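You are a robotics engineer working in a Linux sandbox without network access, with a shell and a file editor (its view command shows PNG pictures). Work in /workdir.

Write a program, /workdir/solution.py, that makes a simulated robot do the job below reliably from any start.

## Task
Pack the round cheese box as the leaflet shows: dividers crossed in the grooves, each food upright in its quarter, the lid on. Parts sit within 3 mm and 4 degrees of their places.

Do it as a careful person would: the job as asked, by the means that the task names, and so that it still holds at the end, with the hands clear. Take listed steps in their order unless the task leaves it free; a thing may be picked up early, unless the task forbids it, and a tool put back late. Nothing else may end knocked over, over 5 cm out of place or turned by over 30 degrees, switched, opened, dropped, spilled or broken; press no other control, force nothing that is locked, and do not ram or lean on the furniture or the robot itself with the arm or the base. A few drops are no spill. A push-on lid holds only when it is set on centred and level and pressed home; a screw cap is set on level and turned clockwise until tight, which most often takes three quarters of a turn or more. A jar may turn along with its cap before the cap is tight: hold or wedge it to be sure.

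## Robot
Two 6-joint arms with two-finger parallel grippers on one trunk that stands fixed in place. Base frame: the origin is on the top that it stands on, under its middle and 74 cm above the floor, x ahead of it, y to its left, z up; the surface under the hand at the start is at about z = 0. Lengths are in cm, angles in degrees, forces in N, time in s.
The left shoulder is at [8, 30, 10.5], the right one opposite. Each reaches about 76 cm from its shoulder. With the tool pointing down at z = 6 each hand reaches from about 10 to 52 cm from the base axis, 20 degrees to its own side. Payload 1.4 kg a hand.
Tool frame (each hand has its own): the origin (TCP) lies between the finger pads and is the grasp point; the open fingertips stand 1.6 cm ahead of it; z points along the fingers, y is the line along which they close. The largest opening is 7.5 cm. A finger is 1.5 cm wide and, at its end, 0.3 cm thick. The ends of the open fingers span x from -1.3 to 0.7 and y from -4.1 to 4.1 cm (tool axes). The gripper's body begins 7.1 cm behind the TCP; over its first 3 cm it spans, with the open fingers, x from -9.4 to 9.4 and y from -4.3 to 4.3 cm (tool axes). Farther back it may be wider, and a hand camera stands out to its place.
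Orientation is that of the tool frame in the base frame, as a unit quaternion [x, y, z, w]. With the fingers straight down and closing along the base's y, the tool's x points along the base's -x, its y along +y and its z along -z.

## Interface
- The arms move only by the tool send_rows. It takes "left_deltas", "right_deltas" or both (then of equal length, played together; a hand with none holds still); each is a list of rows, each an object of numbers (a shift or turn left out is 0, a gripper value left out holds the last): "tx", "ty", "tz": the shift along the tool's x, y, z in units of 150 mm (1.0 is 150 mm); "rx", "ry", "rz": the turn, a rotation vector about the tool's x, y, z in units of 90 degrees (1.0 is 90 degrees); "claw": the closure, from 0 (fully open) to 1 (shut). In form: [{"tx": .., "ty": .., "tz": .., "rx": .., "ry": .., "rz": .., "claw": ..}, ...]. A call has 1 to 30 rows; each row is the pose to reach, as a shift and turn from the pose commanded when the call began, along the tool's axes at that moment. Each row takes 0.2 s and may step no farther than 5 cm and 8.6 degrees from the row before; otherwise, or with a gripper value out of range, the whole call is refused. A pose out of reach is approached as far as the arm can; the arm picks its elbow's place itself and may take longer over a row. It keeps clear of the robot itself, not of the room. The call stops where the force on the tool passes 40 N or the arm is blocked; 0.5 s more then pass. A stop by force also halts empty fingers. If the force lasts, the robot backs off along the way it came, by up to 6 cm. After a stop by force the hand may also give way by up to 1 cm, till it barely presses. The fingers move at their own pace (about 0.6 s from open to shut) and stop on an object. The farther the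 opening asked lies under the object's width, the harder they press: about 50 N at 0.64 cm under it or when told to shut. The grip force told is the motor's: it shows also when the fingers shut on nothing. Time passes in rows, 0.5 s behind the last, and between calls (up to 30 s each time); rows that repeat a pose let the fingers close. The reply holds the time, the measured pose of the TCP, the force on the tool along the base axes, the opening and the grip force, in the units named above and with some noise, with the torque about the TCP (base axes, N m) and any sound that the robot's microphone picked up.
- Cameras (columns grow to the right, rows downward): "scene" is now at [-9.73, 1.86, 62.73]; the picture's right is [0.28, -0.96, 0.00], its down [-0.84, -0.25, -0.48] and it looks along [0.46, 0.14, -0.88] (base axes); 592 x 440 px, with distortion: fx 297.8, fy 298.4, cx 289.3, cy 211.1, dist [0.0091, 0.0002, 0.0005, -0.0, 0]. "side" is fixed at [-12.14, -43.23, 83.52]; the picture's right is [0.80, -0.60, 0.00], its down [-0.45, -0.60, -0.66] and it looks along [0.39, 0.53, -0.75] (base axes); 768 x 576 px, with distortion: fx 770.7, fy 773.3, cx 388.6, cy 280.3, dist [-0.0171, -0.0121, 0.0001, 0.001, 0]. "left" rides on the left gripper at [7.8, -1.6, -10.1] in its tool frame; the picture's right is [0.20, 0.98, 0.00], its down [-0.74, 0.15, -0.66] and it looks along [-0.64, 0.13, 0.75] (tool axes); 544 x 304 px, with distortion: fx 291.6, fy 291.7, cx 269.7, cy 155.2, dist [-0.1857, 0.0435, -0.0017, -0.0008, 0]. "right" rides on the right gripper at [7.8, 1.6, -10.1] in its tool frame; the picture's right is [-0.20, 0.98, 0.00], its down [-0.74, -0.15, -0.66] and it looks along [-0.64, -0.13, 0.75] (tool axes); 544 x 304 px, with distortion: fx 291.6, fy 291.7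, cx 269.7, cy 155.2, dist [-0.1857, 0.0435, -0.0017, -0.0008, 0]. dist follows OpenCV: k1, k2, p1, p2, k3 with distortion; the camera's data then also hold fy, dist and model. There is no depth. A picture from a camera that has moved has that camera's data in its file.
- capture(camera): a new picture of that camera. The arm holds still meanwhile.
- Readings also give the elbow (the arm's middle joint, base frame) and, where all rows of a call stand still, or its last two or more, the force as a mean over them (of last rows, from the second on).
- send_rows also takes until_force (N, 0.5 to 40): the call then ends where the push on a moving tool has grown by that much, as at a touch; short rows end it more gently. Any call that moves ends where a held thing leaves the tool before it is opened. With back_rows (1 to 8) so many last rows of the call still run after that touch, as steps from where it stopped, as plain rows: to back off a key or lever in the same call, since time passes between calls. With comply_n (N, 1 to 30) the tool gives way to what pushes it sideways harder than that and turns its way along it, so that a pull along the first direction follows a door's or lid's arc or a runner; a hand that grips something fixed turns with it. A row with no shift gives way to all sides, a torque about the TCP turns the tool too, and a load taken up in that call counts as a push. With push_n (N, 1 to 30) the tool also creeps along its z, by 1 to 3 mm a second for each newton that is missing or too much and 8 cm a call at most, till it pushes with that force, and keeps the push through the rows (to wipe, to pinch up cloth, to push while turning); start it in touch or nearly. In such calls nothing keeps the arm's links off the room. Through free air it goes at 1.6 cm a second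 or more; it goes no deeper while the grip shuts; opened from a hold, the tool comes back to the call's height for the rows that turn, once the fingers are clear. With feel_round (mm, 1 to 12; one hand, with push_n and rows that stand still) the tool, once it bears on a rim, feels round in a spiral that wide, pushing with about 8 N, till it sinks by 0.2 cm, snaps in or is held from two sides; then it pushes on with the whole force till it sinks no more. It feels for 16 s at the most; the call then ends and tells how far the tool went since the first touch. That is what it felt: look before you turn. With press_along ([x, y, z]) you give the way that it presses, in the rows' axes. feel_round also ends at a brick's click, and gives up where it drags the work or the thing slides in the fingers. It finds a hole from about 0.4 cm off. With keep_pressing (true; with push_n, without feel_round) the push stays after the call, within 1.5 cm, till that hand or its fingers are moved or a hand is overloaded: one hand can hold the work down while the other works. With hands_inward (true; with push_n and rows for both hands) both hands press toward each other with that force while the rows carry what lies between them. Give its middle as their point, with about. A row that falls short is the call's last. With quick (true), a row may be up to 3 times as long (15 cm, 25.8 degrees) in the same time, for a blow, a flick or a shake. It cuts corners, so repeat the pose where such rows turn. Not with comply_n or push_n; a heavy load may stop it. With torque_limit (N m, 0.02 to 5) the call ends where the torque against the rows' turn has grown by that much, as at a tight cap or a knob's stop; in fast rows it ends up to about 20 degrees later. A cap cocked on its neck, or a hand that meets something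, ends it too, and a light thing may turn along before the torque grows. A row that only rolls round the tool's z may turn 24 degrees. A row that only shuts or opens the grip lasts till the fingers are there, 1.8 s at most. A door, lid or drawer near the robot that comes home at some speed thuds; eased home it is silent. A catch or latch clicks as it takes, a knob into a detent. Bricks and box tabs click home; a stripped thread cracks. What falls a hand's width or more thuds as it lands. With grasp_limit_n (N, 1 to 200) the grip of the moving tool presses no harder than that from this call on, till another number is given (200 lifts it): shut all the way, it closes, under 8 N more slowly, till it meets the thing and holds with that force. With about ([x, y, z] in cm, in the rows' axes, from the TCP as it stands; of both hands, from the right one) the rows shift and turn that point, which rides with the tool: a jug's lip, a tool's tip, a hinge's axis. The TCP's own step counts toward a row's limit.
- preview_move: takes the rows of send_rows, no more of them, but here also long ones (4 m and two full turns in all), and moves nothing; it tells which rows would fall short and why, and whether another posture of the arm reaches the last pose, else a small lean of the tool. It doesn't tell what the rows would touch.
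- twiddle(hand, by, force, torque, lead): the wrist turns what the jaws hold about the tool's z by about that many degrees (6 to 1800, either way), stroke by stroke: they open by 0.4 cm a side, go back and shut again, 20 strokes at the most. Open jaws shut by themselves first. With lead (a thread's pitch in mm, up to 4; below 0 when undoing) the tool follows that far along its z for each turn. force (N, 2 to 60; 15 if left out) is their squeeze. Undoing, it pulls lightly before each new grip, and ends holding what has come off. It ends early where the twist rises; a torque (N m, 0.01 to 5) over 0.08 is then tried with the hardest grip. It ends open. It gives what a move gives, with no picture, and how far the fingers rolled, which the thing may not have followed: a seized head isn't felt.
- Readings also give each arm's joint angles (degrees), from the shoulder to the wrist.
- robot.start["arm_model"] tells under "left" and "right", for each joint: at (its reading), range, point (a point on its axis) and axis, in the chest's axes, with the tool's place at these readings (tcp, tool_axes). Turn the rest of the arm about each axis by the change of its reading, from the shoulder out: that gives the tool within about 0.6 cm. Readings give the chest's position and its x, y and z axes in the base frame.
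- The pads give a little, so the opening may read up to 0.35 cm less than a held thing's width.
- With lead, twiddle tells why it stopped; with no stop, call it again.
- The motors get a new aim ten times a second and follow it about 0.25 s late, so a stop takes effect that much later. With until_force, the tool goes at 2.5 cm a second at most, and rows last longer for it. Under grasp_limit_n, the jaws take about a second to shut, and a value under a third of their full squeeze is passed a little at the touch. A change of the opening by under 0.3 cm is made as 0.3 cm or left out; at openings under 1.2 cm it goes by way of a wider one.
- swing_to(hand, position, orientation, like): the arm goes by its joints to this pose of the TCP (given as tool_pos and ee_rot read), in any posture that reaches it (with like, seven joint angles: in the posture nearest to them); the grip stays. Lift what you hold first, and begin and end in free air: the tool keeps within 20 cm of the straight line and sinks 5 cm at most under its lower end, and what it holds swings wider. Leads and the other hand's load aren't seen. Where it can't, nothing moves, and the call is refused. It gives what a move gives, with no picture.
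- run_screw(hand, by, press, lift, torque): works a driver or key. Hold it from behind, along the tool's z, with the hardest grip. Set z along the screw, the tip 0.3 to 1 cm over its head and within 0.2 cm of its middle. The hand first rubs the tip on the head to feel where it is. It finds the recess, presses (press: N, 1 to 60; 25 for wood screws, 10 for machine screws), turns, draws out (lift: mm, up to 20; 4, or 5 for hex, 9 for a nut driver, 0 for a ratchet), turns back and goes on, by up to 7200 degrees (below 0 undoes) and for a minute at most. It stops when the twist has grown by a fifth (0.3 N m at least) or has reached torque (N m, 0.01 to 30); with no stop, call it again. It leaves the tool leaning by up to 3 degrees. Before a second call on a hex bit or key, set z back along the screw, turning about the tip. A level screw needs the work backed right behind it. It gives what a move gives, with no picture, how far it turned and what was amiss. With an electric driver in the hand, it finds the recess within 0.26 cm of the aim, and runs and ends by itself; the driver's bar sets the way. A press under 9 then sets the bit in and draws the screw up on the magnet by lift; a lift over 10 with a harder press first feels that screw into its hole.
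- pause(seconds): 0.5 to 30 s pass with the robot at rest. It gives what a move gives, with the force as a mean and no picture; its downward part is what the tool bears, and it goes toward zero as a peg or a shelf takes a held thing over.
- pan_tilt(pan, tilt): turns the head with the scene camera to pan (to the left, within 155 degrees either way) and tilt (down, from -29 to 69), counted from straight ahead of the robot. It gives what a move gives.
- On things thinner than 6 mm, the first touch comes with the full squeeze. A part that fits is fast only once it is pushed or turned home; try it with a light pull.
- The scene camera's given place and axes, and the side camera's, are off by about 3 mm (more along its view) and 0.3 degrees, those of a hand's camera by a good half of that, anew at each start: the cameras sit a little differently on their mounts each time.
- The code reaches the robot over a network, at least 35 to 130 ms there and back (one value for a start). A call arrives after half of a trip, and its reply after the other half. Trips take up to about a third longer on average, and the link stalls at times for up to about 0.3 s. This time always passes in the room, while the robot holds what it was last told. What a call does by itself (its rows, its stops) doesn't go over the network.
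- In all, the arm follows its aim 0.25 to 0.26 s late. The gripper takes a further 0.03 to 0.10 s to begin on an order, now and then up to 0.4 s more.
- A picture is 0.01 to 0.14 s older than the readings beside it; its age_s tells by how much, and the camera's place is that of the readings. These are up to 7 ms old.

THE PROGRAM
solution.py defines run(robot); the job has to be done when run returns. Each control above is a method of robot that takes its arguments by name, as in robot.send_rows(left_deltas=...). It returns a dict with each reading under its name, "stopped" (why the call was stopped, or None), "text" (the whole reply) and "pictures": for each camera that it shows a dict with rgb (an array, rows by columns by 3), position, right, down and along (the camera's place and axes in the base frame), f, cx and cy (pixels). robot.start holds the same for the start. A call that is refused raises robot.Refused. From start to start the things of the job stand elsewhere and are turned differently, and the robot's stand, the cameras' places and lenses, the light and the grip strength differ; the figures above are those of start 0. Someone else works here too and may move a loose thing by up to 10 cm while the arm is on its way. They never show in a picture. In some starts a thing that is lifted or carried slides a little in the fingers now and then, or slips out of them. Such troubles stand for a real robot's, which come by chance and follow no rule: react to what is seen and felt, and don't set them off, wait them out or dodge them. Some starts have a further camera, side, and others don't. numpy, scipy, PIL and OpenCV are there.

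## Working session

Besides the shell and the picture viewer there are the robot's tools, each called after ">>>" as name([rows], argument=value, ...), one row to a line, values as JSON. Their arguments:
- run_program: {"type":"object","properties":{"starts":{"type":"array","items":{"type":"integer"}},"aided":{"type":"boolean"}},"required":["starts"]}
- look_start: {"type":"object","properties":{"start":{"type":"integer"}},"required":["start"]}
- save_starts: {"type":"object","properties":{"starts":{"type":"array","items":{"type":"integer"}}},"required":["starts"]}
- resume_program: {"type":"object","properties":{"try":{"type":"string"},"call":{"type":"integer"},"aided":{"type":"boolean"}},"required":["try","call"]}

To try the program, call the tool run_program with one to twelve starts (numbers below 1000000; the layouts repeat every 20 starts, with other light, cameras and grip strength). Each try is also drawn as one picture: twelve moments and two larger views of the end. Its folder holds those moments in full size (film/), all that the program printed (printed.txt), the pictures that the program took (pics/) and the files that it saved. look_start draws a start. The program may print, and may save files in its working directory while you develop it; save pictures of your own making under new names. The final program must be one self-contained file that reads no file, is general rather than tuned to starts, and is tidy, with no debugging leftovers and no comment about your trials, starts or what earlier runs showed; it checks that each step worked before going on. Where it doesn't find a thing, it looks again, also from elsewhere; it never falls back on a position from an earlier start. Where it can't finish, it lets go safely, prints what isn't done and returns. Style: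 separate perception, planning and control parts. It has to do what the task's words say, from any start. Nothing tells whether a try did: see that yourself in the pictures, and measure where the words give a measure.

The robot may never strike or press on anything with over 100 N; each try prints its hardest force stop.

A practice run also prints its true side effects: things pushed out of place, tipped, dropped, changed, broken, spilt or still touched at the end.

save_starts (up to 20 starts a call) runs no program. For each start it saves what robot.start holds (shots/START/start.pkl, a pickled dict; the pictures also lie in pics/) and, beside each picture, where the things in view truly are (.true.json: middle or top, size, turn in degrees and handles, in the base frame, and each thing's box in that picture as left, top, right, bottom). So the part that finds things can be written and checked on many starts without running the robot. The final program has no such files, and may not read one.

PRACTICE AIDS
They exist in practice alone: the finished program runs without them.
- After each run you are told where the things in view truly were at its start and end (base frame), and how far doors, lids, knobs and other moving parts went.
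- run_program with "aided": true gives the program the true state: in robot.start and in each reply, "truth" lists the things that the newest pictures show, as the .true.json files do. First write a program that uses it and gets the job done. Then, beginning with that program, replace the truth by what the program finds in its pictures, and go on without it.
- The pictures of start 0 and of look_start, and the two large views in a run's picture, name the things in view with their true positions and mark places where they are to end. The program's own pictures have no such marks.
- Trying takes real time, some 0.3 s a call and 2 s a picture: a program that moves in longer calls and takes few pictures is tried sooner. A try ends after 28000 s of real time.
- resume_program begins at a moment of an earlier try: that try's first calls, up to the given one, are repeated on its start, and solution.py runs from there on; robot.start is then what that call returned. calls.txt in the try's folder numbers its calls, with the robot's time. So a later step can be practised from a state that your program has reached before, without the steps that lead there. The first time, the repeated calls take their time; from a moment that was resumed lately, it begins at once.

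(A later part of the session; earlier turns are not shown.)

```bash
cd /workdir; cat src/p0_geometry.py src/p1*.py
```

```text
"""Pack the round cheese box: two crossed dividers, four foods, then the lid.

The file has these parts:
  geometry    poses and rotations
  models      the shapes of the arms and of the things
  perception  edge fits in the pictures, fused into one belief about things and arm errors
  planning    grips, viewpoints and routes that are in reach and clear of everything
  control     moving one arm and its fingers
  job         the steps of the leaflet, each checked, and recovery from setbacks

Lengths are in cm, angles in degrees, forces in N. Poses are 4 x 4 matrices, or stacks of them.
"""
from collections import namedtuple
from contextlib import contextmanager, suppress
from copy import copy

import cv2
import numpy as np
from scipy.spatial.transform import Rotation

HANDS = ("left", "right")


class Setback(Exception):
    """A step did not work out; the job looks around again and retries."""


# ======================================================================================
# Geometry
# ======================================================================================

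X, Y, Z = np.eye(3)


def unit(v):
    return v / (np.linalg.norm(v, axis=-1, keepdims=True) + 1e-12)


def dot(a, b):
    return (a * b).sum(-1)


def wrap(angle, period=360):
    return (angle + period / 2) % period - period / 2


def heading(v):
    return np.degrees(np.arctan2(v[..., 1], v[..., 0]))


def level(angle):
    """The level unit vector with this heading."""
    a = np.radians(angle)
    return np.stack([np.cos(a), np.sin(a), np.zeros_like(a)], -1)


def rotation(vector):
    vector = np.asarray(vector, float)
    matrices = Rotation.from_rotvec(vector.reshape(-1, 3), degrees=True).as_matrix()
    return matrices.reshape(vector.shape[:-1] + (3, 3))


def about(axis, angle):
    return rotation(np.multiply.outer(angle, axis))


def pose(R=np.eye(3), p=(0, 0, 0)):
    R, p = np.asarray(R, float), np.asarray(p, float)
    T = np.zeros(np.broadcast_shapes(R.shape[:-2], p.shape[:-1]) + (4, 4))
    T[..., :3, :3], T[..., :3, 3], T[..., 3, 3] = R, p, 1
    return T


def invert(T):
    R = np.swapaxes(T[..., :3, :3], -1, -2)
    return pose(R, -dot(R, T[..., None, :3, 3]))


def apply(T, points):
    return points @ np.swapaxes(T[..., :3, :3], -1, -2) + T[..., None, :3, 3]


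def twist(x):
    """The pose given by a shift and a rotation vector."""
    return pose(rotation(x[..., 3:]), x[..., :3])


def untwist(T):
    turn = Rotation.from_matrix(T[..., :3, :3].reshape(-1, 3, 3)).as_rotvec(degrees=True)
    return np.concatenate([T[..., :3, 3], turn.reshape(T.shape[:-2] + (3,))], -1)


def raised(T, height):
    return pose(p=np.multiply.outer(height, Z)) @ T


def tilt_of(T):
    return np.degrees(np.arccos(np.clip(T[2, 2], -1, 1)))


def grid(*axes):
    """All combinations of the values, as one array per axis."""
    return [a.ravel() for a in np.meshgrid(*axes, indexing="ij")]


FINGERS_DOWN = np.diag([-1.0, 1.0, -1.0])


def tool_pose(p, yaw, pitch, roll=0.0):
    """The hand's camera looks towards yaw; a positive pitch points the fingers that way too."""
    return pose(about(Z, yaw) @ about(-Y, pitch) @ about(X, roll) @ FINGERS_DOWN, p)


def tool_angles(T):
    R = T[..., :3, :3] @ FINGERS_DOWN
    return (heading(R[..., 0]), np.degrees(np.arcsin(R[..., 2, 0])),
            np.degrees(np.arctan2(R[..., 2, 1], R[..., 2, 2])))


def read_tool(reply, hand):
    return pose(Rotation.from_quat(reply[hand + "_ee_rot"]).as_matrix(), reply[hand + "_tool_pos"])


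def read_camera(picture):
    axes = np.array([picture["right"], picture["down"], picture["along"]]).T
    return pose(Rotation.from_matrix(axes).as_matrix(), picture["position"])


# ======================================================================================
# Models: the arms
# ======================================================================================

MAX_OPENING = 7.5
TIP = 1.6 * Z
# Cross sections of a finger in the tool frame: z, x of its back, x of its front, thickness.
FINGER = np.array([(1.6, 0.6, -0.5, 0.3), (-0.9, 0.75, -3.1, 0.8), (-3.0, 0.85, -5.8, 1.6),
                   (-5.5, 0.85, -9.0, 2.3), (-9.0, 0.85, -9.0, 2.3)])
PALM = np.array([(x, y, z) for x in (0.7, -3, -6, -9.5) for y in (-3.7, 0, 3.7) for z in (-7, -9.5)])


def ball_gap(centres, radii, other_centres, other_radii):
    gaps = np.linalg.norm(centres[..., :, None, :] - other_centres[..., None, :, :], axis=-1)
    return (gaps - radii[:, None] - other_radii).min((-1, -2))


def finger_section(z):
    return (np.interp(z, FINGER[::-1, 0], FINGER[::-1, k]) for k in (1, 2, 3))


def finger_corners(z, opening):
    """Corners of both fingers' cross sections at the heights z, indexed [finger, height, corner]."""
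    back, front, thick = finger_section(z)
    return np.array([[(x, side * (opening / 2 + y), z) for x in (back, front) for y in (0 * z, thick)]
                     for side in (-1, 1)]).transpose(0, 3, 1, 2)


def finger_edges(opening):
    return finger_corners(np.r_[np.arange(1.6, -4, -0.25), -4.5, -5.5], opening).reshape(-1, 3)


def finger_distance(points, opening):
    """Signed distance from the fingers, of points in the tool frame."""
    x, y, z = np.moveaxis(points, -1, 0)
    back, front, thick = finger_section(z)
    out = np.abs(y) - opening / 2
    return np.maximum.reduce([x - back, 0.7 * (front - x), -out, out - thick, z - TIP[2]])


class Linkage:
    """Closed-form kinematics of one arm: a turning base, three pitch joints, a side and a roll joint."""

    MIN_BEND = 22
    UPPER_ARM = slice(0, 6)  # of the chain of links

    def __init__(self, start, hand):
        model, used = start["arm_model"][hand], [0, 1, 3, 4, 5, 6]
        points = np.array(model["point"])[used] + start["chest position"]
        axes = np.array(model["axis"])[used]
        tool = pose(np.array(model["tool_axes"]).T, np.add(model["tcp"], start["chest position"]))
        wrist = points[5] + axes[5] * dot(points[4] - points[5], axes[5])
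        self.wrist = apply(invert(tool), wrist[None])[0]
        self.base = points[0] * (1, 1, 0)
        self.shoulder = np.linalg.norm((points[1] - points[0])[:2]), points[1, 2]
        self.lengths = np.linalg.norm(np.diff([*points[1:4], wrist], axis=0), axis=1)
        zero = self.solve(tool)[0] - np.array(model["at"])[used]
        self.limits = np.array(model["range"])[used] + zero[:, None]
        self.limits[0] = -120, 120
        self.limits[2, 0] = self.MIN_BEND
        self.mount = invert(read_tool(start, hand)) @ read_camera(start["pictures"][hand])

    def solve(self, T):
        """Joint angles, a point on each joint's axis, and the axes, for the tool pose T."""
        upper, fore, short = self.lengths
        wrist = T[..., :3, :3] @ self.wrist + T[..., :3, 3]
        out = unit((wrist - self.base) * (1, 1, 0))
        across, fingers = np.cross(Z, out), T[..., :3, 2]
        down = unit(fingers - across * dot(fingers, across)[..., None])
        side_axis = np.cross(down, across)
        shoulder = self.base + out * self.shoulder[0] + Z * self.shoulder[1]
        knuckle = wrist - short * down
        span = np.linalg.norm(knuckle - shoulder, axis=-1)
        bend = np.arccos(np.clip((span ** 2 - upper ** 2 - fore ** 2) / (2 * upper * fore), -1, 1))
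        lean = (np.arctan2(dot(knuckle - shoulder, out), (knuckle - shoulder)[..., 2])
                - np.arctan2(fore * np.sin(bend), upper + fore * np.cos(bend)))
        elbow = shoulder + upper * (out * np.sin(lean)[..., None] + Z * np.cos(lean)[..., None])
        dip = np.pi - np.arctan2(dot(down, out), -down[..., 2])
        angles = np.stack([np.arctan2(out[..., 1], out[..., 0]), lean, bend, dip - lean - bend,
                           np.arcsin(dot(fingers, across)),
                           np.arctan2(dot(side_axis, T[..., :3, 1]), -dot(side_axis, T[..., :3, 0]))], -1)
        points = np.stack(np.broadcast_arrays(self.base, shoulder, elbow, knuckle, wrist, wrist), -2)
        axes = np.stack(np.broadcast_arrays(Z, across, across, across, side_axis, fingers), -2)
        return np.degrees(angles), points, axes

    def slack(self, T):
        """Degrees left to the nearest joint limit; negative when T is out of reach."""
        angles = self.solve(T)[0]
        return np.minimum(angles - self.limits[:, 0], self.limits[:, 1] - angles).min(-1)

    def turned(self, T, angles):
        """The tool pose T after each joint has turned by its angle."""
        _, points, axes = self.solve(T)
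        for joint in range(5, -1, -1):
            R = rotation(axes[..., joint, :] * angles[..., joint, None])
            T = pose(R, points[..., joint, :] - dot(R, points[..., None, joint, :])) @ T
        return T

    def gravity(self, T):
        """Rough torque (N m) of the arm's weight about each joint."""
        _, points, axes = self.solve(T)
        _, shoulder, elbow, knuckle = np.moveaxis(points, -2, 0)[:4]
        hand = T[..., :3, :3] @ (self.wrist + 4.6 * Z) + T[..., :3, 3]
        loads = [((shoulder + elbow) / 2, 0.8, 1), (elbow, 0.5, 1), ((elbow + knuckle) / 2, 0.6, 2),
                 (knuckle, 0.4, 2), (hand, 0.9, 5)]
        return sum(dot(axes, np.cross(centre[..., None, :] - points, -0.0981 * mass * Z)) * (np.arange(6) <= joint)
                   for centre, mass, joint in loads)

    def links(self, T):
        """Centres and radii of a chain of balls that covers the arm up to its wrist."""
        points = self.solve(T)[1]
        chain = [(points[..., 0, :] + 6 * Z, 5.5)]
        for a, b, count, radius in ((1, 2, 5, 4.8), (2, 3, 5, 4.5), (3, 4, 2, 4.0)):
            chain += [(points[..., a, :] + (points[..., b, :] - points[..., a, :]) * k / count, radius)
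                      for k in range(count)]
        chain.append((points[..., 4, :], 4.0))
        return np.stack([c for c, _ in chain], -2), np.array([r for _, r in chain])

    def housing(self, T):
        """Balls that cover the hand's motor, its camera and its palm."""
        camera = self.mount[:3, 3]
        centres = np.vstack([self.wrist + 5.5 * Z, camera * (0.4, 0.5, 1.1), camera, PALM])
        return apply(T, centres), np.r_[3.5, 2.0, 2.3, np.full(len(PALM), 0.8)]

    def self_gap(self, T):
        """From the hand to its own shoulder and upper arm; the robot won't go where this is negative."""
        (centres, radii), (hand, sizes) = self.links(T), self.housing(T)
        return ball_gap(hand, sizes + 0.4 * (sizes > 1), centres[..., self.UPPER_ARM, :], radii[self.UPPER_ARM])

    def balls(self, T, fingers=np.zeros((0, 3))):
        """The links and the housing, and these points on the fingers."""
        centres, radii = zip(self.links(T), self.housing(T), (apply(T, fingers), np.zeros(len(fingers))))
        return np.concatenate(centres, -2), np.concatenate(radii)


# ======================================================================================
# Models: the things
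# ======================================================================================
# A thing's frame has its origin under its middle, z up. Colours are "tones": the logarithms of
# brightness, of red over green and of green over blue, less those of the wooden table.
# An edge is a row of: point, tangent, a direction across it, and the way the tone changes in
# that direction (zero if it may change in any way).
# A patch is a row of: point, tone, tolerance.

ANY, BRIGHTER, GREENER, YELLOWER = np.array([(0, 0, 0), (1, 0, 0), (-0.45, -0.89, 0), (0.5, 0.4, 0.77)])
WOOD = (0.0, 0.0, 0.0, 0.4, 0.06, 0.09)
TRAY_FLOOR = 0.4


def edges_along(points, tangents, across, change):
    return np.hstack(np.broadcast_arrays(points, tangents, np.array(across, float), change))


def line_edges(a, b, count, across, change):
    a, b = np.array(a, float), np.array(b, float)
    return edges_along(a + np.outer((np.arange(count) + 0.5) / count, b - a), unit(b - a), across, change)


def spokes(count):
    return level(np.linspace(0, 360, 2 * count, endpoint=False)[1::2])


def ring_edges(out, radius, z, across, change):
    return edges_along(out * radius + z * Z, np.cross(Z, out), across, change)


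def facing(out, eye, radius):
    """The spokes on the side of a cylinder that the eye sees squarely."""
    return out[out @ eye > radius + 0.2 * np.hypot(*eye[:2])]


def drum_edges(eye, radius, low, high, fillet, count=40, top=True, foot=True):
    """The outline of a cylinder round z with rounded rims."""
    out, rows = spokes(count), []
    far = out @ eye < radius
    for z, way, wanted in ((high - fillet, Z, top), (low + fillet, -Z, foot)):
        if wanted:
            arc = out[far == (way @ (eye - z * Z) > 0)]
            core, tangent = arc * (radius - fillet) + z * Z, np.cross(Z, arc)
            normal = unit(np.cross(tangent, eye - core))
            normal *= np.sign(dot(normal, arc + way))[:, None]
            rows.append(edges_along(core + fillet * normal, tangent, normal, ANY))
    distance = np.hypot(*eye[:2])
    if distance > radius + 1:
        for side in level(heading(eye) + np.array([-1, 1]) * np.degrees(np.arccos(radius / distance))):
            rows.append(line_edges(side * radius + (low + fillet) * Z, side * radius + (high - fillet) * Z,
                                   max(2, round(2 * (high - low))), side, ANY))
    return np.vstack(rows)


def patches_at(points, colour):
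    return np.hstack([points, np.tile(colour, (len(points), 1))])


def block_distance(points, centre, half):
    gap = np.abs(points - centre) - half
    return np.linalg.norm(np.maximum(gap, 0), axis=-1) + np.minimum(gap.max(-1), 0)


def drum_distance(points, radius, low, high, bore=None):
    r = np.hypot(points[..., 0], points[..., 1])
    radial = r - radius if bore is None else np.maximum(r - radius, bore - r)
    axial = np.maximum(low - points[..., 2], points[..., 2] - high)
    return np.hypot(np.maximum(radial, 0), np.maximum(axial, 0)) + np.minimum(np.maximum(radial, axial), 0)


def tips_at(points, yaw, pitch, roll=0.0):
    """Tool poses with the fingertips at the points."""
    return tool_pose(points, yaw, pitch, roll) @ pose(p=-TIP)


# A way to rest: the thing's pose over a spot on the ground, the turns about the vertical worth
# trying as seen from a camera, and how far it may be off that pose if it leans on something.
Posture = namedtuple("Posture", "pose yaws lean")
LEANING = (0.6, 0.6, 0.8, 8, 8, 8)


class Thing:
    """A shape that can be found in pictures and kept clear of."""

    name = ""
    radius = height = 0.0
    symmetry = 0  # the least turn about z that leaves it unchanged; 0 for a round thing

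    def postures(self):
        """The upright one comes first."""
        yaws = {0: [0.0], 180: np.arange(-84.0, 90, 6), 360: np.arange(-44.0, 45, 4)}[self.symmetry]
        return [Posture(np.eye(4), yaws, LEANING)]

    def edges(self, eye):
        """The edges that show from the eye, which is given in the thing's frame."""
        raise NotImplementedError

    def patches(self, eye):
        """Spots of known colour that show from the eye."""
        raise NotImplementedError

    def distance(self, points):
        """Signed distance from the thing's surface."""
        return drum_distance(points, self.radius, 0, self.height)

    def hull(self):
        """Points round its underside and its top."""
        return np.vstack([spokes(16) * self.radius + z * Z for z in (0, self.height)])


class Box(Thing):
    name, radius, height = "box", 8.7, 5.6
    bore, floor, rib_radius, rib_top = 8.33, 0.5, 7.54, 4.8
    band = (-0.8, -0.38, -0.04, 0.5, 0.22, 0.18)

    def __init__(self):
        self.grooves_known = False
        self.filled = set()  # headings of the pairs of grooves that hold a divider

    def shows_inside(self, eye, edges):
        points = edges[:, :3]
        at_rim = points + (eye - points) * ((self.height - points[:, 2]) / (eye[2] - points[:, 2]))[:, None]
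        return edges[np.hypot(at_rim[:, 0], at_rim[:, 1]) < self.bore - 0.2]

    def groove_edges(self, eye):
        """The ribs beside the empty grooves, and the tops of the dividers in the others."""
        rows = [np.zeros((0, 12))]
        for yaw in (0, 90, 180, 270):
            out = level(yaw)
            for side in (np.cross(Z, out), np.cross(out, Z)):
                if yaw % 180 in self.filled:
                    top = side * Divider.width / 2 + (self.floor + Divider.height) * Z
                    rows.append(line_edges(top + 0.8 * out, top + 7.4 * out, 14, -side,
                                           BRIGHTER if side @ eye > 1 else ANY))
                elif out @ eye < 5.5:
                    for offset, across in ((0.264, side), (0.70, -side)):
                        foot = out * self.rib_radius + side * offset
                        rows.append(line_edges(foot + Z, foot + 4.1 * Z, 12, across, BRIGHTER))
        return self.shows_inside(eye, np.vstack(rows))

    def edges(self, eye):
        out = spokes(120)
        far, near, floor = out[out @ eye < 6], out[out @ eye > 11], out[::2][out[::2] @ eye < 5]
        rows = [ring_edges(far, self.bore, self.height, far, BRIGHTER),
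                ring_edges(out, self.radius, self.height, out, ANY),
                ring_edges(near, 8.75, 1.226, Z, GREENER), ring_edges(near, 8.75, 3.309, -Z, GREENER),
                self.shows_inside(eye, ring_edges(floor, self.bore, 0.42, -floor, BRIGHTER))]
        return np.vstack(rows + [self.groove_edges(eye)] * self.grooves_known)

    def patches(self, eye):
        return np.vstack([patches_at(facing(spokes(24), eye, 8.75) * 8.75 + 2.27 * Z, self.band),
                          patches_at(spokes(12) * 8.52 + self.height * Z, (0.1, 0, 0, 0.5, 0.08, 0.12))])

    def distance(self, points):
        ribs = np.stack([np.abs(points[..., :2]).max(-1), np.abs(points[..., :2]).min(-1), points[..., 2]], -1)
        return np.minimum.reduce([drum_distance(points, self.radius, 0, self.height, self.bore),
                                  drum_distance(points, self.radius, 0, self.floor),
                                  block_distance(ribs, (8.0, 0, 2.4), (0.45, 0.7, 2.4))])


class Leaflet(Thing):
    """The leaflet's foot runs along x, and it leans back towards y."""

    name, radius, height, symmetry = "leaflet", 21.0, 26.5, 360
    slope = about(-X, 29)
    paper = (0.2, -0.1, -0.18, 0.25, 0.04, 0.05)

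    def edges(self, eye):
        up, half = self.slope[:, 2], self.radius * X
        return np.vstack([line_edges(0.4 * up - half, 0.4 * up + half, 40, up, (0.4, -0.45, -0.8))]
                         + [line_edges(s * half + up, s * half + 12 * up, 12, s * X, ANY) for s in (-1, 1)])

    def patches(self, eye):
        row = np.outer(np.linspace(-19.5, 19.5, 10), X)
        return np.vstack([patches_at(row + 2.2 * self.slope[:, 2], self.paper),
                          patches_at(row[::3] - 1.5 * Y, WOOD),
                          patches_at(np.outer((-23, 23), X) + Y, WOOD)])

    def distance(self, points):
        return block_distance(points @ self.slope, (0, 5, 15), (self.radius, 5, 16))


# Tool poses in a part's frame to choose from, how well each holds it, its width there and the force to use.
Grips = namedtuple("Grips", "poses merits width squeeze")


class Part(Thing):
    """A thing to be packed."""

    play = (1.2, 2.0)  # by how much the open fingers are wider than it: at least, and where there is room
    seat = None        # its pose in the packed box, whose x points right and y away from the robot
    tolerance = None   # from that pose: sideways, in height and in degrees

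    def grips(self):
        """The grips by which it can be packed."""
        raise NotImplementedError

    def rescue_grips(self):
        """The grips by which it can be picked up when it has fallen over."""
        return self.grips()

    def turns(self):
        """Turns about z that leave it unchanged."""
        return pose(about(Z, np.arange(0.0, 360, self.symmetry or 7.5)))


class Divider(Part):
    radius, height, width, symmetry = 8.2, 4.4, 0.4, 180
    entry, tolerance = Box.rib_top, (0.5, 0.25, 2.0)
    colour = (-0.5, 0.1, 0.09, 0.55, 0.07, 0.1)

    def __init__(self, name, notch_up, yaw):
        self.name, self.notch_up, self.yaw = name, notch_up, yaw
        self.seat = pose(about(Z, yaw), Box.floor * Z)

    def postures(self):
        return super().postures() + [  # flat on the ground, and on the blocks of its tray
            Posture(pose(about(X, 90), (0, self.height / 2, z)), np.arange(-84.0, 90, 6), (0.6, 0.6, 0.6, 18, 4, 4))
            for z in (self.width / 2, 1.8)]

    def edges(self, eye):
        near, top = np.sign(eye[1]) * 0.2 * Y, self.height * Z
        low, high = (2.4, 4.1) if self.notch_up else (0.3, 2.0)
        rows = [line_edges(near + (x, 0, low), near + (x, 0, high), 5, X, ANY) for x in (-0.27, 0.27)]
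        for out in (X, -X):
            inner, outer = 0.8 * out, 7.8 * out
            rim = top + (-near if eye[2] > self.height else near)
            rows.append(line_edges(rim + inner, rim + outer, 18, Z, ANY))
            if eye[2] - self.height > abs(eye[1]):
                rows.append(line_edges(top + near + inner, top + near + outer, 18, -near, BRIGHTER))
            if abs(eye[1]) > 1:
                foot = -near if eye[2] < 0 else near
                rows.append(line_edges(foot + inner, foot + outer, 18, -Z, ANY))
            end = self.radius * out + (-near if out @ eye > self.radius else near)
            rows.append(line_edges(end + 0.4 * Z, end + 4.0 * Z, 12, out, ANY))
        return np.vstack(rows)

    def patches(self, eye):
        x, z = grid((-7.4, -5, -2.5, 2.5, 5, 7.4), (1.2, 3.2))
        return patches_at(np.c_[x, 0 * x, z], self.colour)

    def distance(self, points):
        return block_distance(points, (0, 0, self.height / 2), (self.radius, self.width / 2, self.height / 2))

    def hull(self):
        return np.stack(grid(np.linspace(-self.radius, self.radius, 17), (-0.2, 0.2), (0, self.height)), -1)

    def grips(self):
        offset, depth, pitch = grid((-4, -3.2, -2.6, 2.6, 3.2, 4), (1.5, 2.1), np.arange(-10.0, 41, 5))
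        merits = -np.abs(pitch - 18) / 60 - np.abs(offset) / 5 + 0.1 * (offset > 0) + depth
        return Grips(tips_at(np.c_[offset, 0 * offset, self.height - depth], 0, pitch), merits, self.width, 40)

    def rescue_grips(self):
        """From one long edge to the other."""
        offset, pitch = grid((-2.0, -1.3, 1.3, 2.0), np.arange(-10.0, 31, 5))
        lying = tips_at(np.c_[offset, 0 * offset - self.height / 2, 0 * offset - 0.25], 0, pitch)
        both_ways = np.concatenate([lying, pose(about(Z, 180), -self.height * Y) @ lying])
        return Grips(pose(about(X, -90)) @ both_ways, np.tile(-np.abs(pitch - 5) / 40, 2), self.height, 12)


class Food(Part):
    """A round food; rings are its printed edges: radius, height and the change of tone upwards."""

    play, tolerance = (0.45, 1.6), (0.25, 0.3, 3.0)

    def __init__(self, name, quarter, radius, height, fillet, squeeze, top, side, rings=()):
        self.name, self.radius, self.height, self.fillet = name, radius, height, fillet
        self.top, self.side, self.rings = top, side, rings
        self.squeeze = squeeze
        self.seat = pose(p=(3.25 * quarter[0], 3.25 * quarter[1], Box.floor))

    def silhouette(self, eye):
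        return drum_edges(eye, self.radius, 0, self.height, self.fillet)

    def postures(self):
        lying = pose(about(Y, 90), (-self.height / 2, 0, self.radius))
        return super().postures() + [Posture(lying, np.arange(0.0, 360, 22.5), LEANING)]

    def edges(self, eye):
        near = facing(spokes(40), eye, self.radius)
        return np.vstack([self.silhouette(eye)]
                         + [ring_edges(near, r, z, Z, change) for r, z, change in self.rings])

    def patches(self, eye):
        z, colour = self.side
        top = spokes(8 if eye[2] > self.height + 2 else 0) * (self.radius - 0.7) + self.height * Z
        return np.vstack([patches_at(top, self.top),
                          patches_at(facing(spokes(12), eye, self.radius) * self.radius + z * Z, colour)])

    def grips(self):
        shift, depth, pitch = grid((-0.4, 0.0, 0.4, 0.8), (1.3, 1.7), np.arange(10.0, 41, 5))
        merits = -np.abs(pitch - 20) / 100 - np.abs(shift) / 4 + depth / 4
        poses = tips_at(np.c_[shift, 0 * shift, self.height - depth], 0, pitch)
        return Grips(poses, merits, 2 * self.radius, self.squeeze)

    def rescue_grips(self):
        """Across its middle, from the side or from below, which leaves its top free."""
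        pitch = np.arange(120.0, 286, 5)
        poses = tips_at(self.height / 2 * Z, 0, pitch) @ pose(p=0.8 * Z)
        return Grips(poses, -np.abs(pitch - 210) / 200, 2 * self.radius, self.squeeze)


class Jar(Food):
    cap_radius, cap_foot = 2.03, 3.33

    def postures(self):
        return super().postures() + [Posture(pose(about(X, 180), self.height * Z), [0.0], LEANING)]

    def silhouette(self, eye):
        return np.vstack([drum_edges(eye, self.cap_radius, self.cap_foot, self.height, 0.05, foot=False),
                          drum_edges(eye, self.radius, 0, 3.2, 0.2, top=False)])


class Lid(Part):
    name, radius, height = "lid", 9.14, 4.0
    entry, tolerance = Box.height, (0.7, 0.18, 1.5)
    top, knob_foot, knob_radius = 1.62, 2.5, 1.27
    seat = pose(p=4.5 * Z)

    def edges(self, eye):
        out = spokes(100)
        near = facing(out, eye, self.radius)
        return np.vstack([drum_edges(eye, self.knob_radius, self.knob_foot, self.height, 0.25, count=24),
                          ring_edges(out, self.radius, self.top, out, ANY),
                          ring_edges(near, self.radius, 0, Z, ANY),
                          ring_edges(out, 7.29, self.top, out, GREENER),
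                          ring_edges(out, 7.64, self.top, -out, GREENER)])

    def patches(self, eye):
        return np.vstack([patches_at(spokes(4) * 0.6 + self.height * Z, (-0.7, 0.12, -0.1, 0.45, 0.1, 0.12)),
                          patches_at(spokes(8) * 8.4 + self.top * Z, (0.2, -0.01, 0.03, 0.35, 0.06, 0.09))])

    def distance(self, points):
        return np.minimum(drum_distance(points, self.radius, 0, self.top),
                          drum_distance(points, self.knob_radius, 0, self.height))

    def hull(self):
        return np.vstack([spokes(24) * self.radius, spokes(24) * self.radius + self.top * Z,
                          spokes(8) * self.knob_radius + self.height * Z])

    def grips(self):
        pitch = np.arange(5.0, 36, 5)
        return Grips(tips_at((self.top + 0.5) * Z, 0, pitch), -np.abs(pitch - 18) / 60, 2 * self.knob_radius, 40)


def leaflet_steps():
    """The parts in the order in which the leaflet packs them, each with its seat."""
    red, white = (-0.6, 0.7, -0.22, 0.6, 0.3, 0.12), (0.25, -0.11, -0.17, 0.45, 0.05, 0.07)
    return [
        Divider("divider with its notch up", True, 0),
        Divider("divider with its notch down", False, 90),
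        Food("cheddar", (1, 1), 2.28, 3.72, 0.28, 6, red, (2.0, red)),
        Food("crackers", (-1, 1), 2.155, 4.05, 0.05, 6,
             (0.12, 0.08, 0.18, 0.35, 0.06, 0.08), (2.0, (-0.7, -0.6, -0.6, 0.6, 0.3, 0.25)),
             [(2.15, 1.15, -YELLOWER), (2.15, 2.85, YELLOWER), (2.13, 4.03, BRIGHTER)]),
        Food("goat cheese", (-1, -1), 2.1, 3.5, 0.15, 5,
             white, (2.4, (-0.1, -0.08, -0.14, 0.45, 0.06, 0.08)), [(2.06, 3.46, BRIGHTER)]),
        Jar("jar", (1, -1), 2.09, 4.27, 0.05, 7,
            (-0.2, 0.1, 0.58, 0.7, 0.12, 0.25), (1.5, (-0.3, -0.07, -0.12, 0.6, 0.08, 0.12)),
            [(2.09, 0.67, BRIGHTER), (2.09, 2.28, -BRIGHTER), (2.03, 3.33, YELLOWER)]),
        Lid(),
    ]
```

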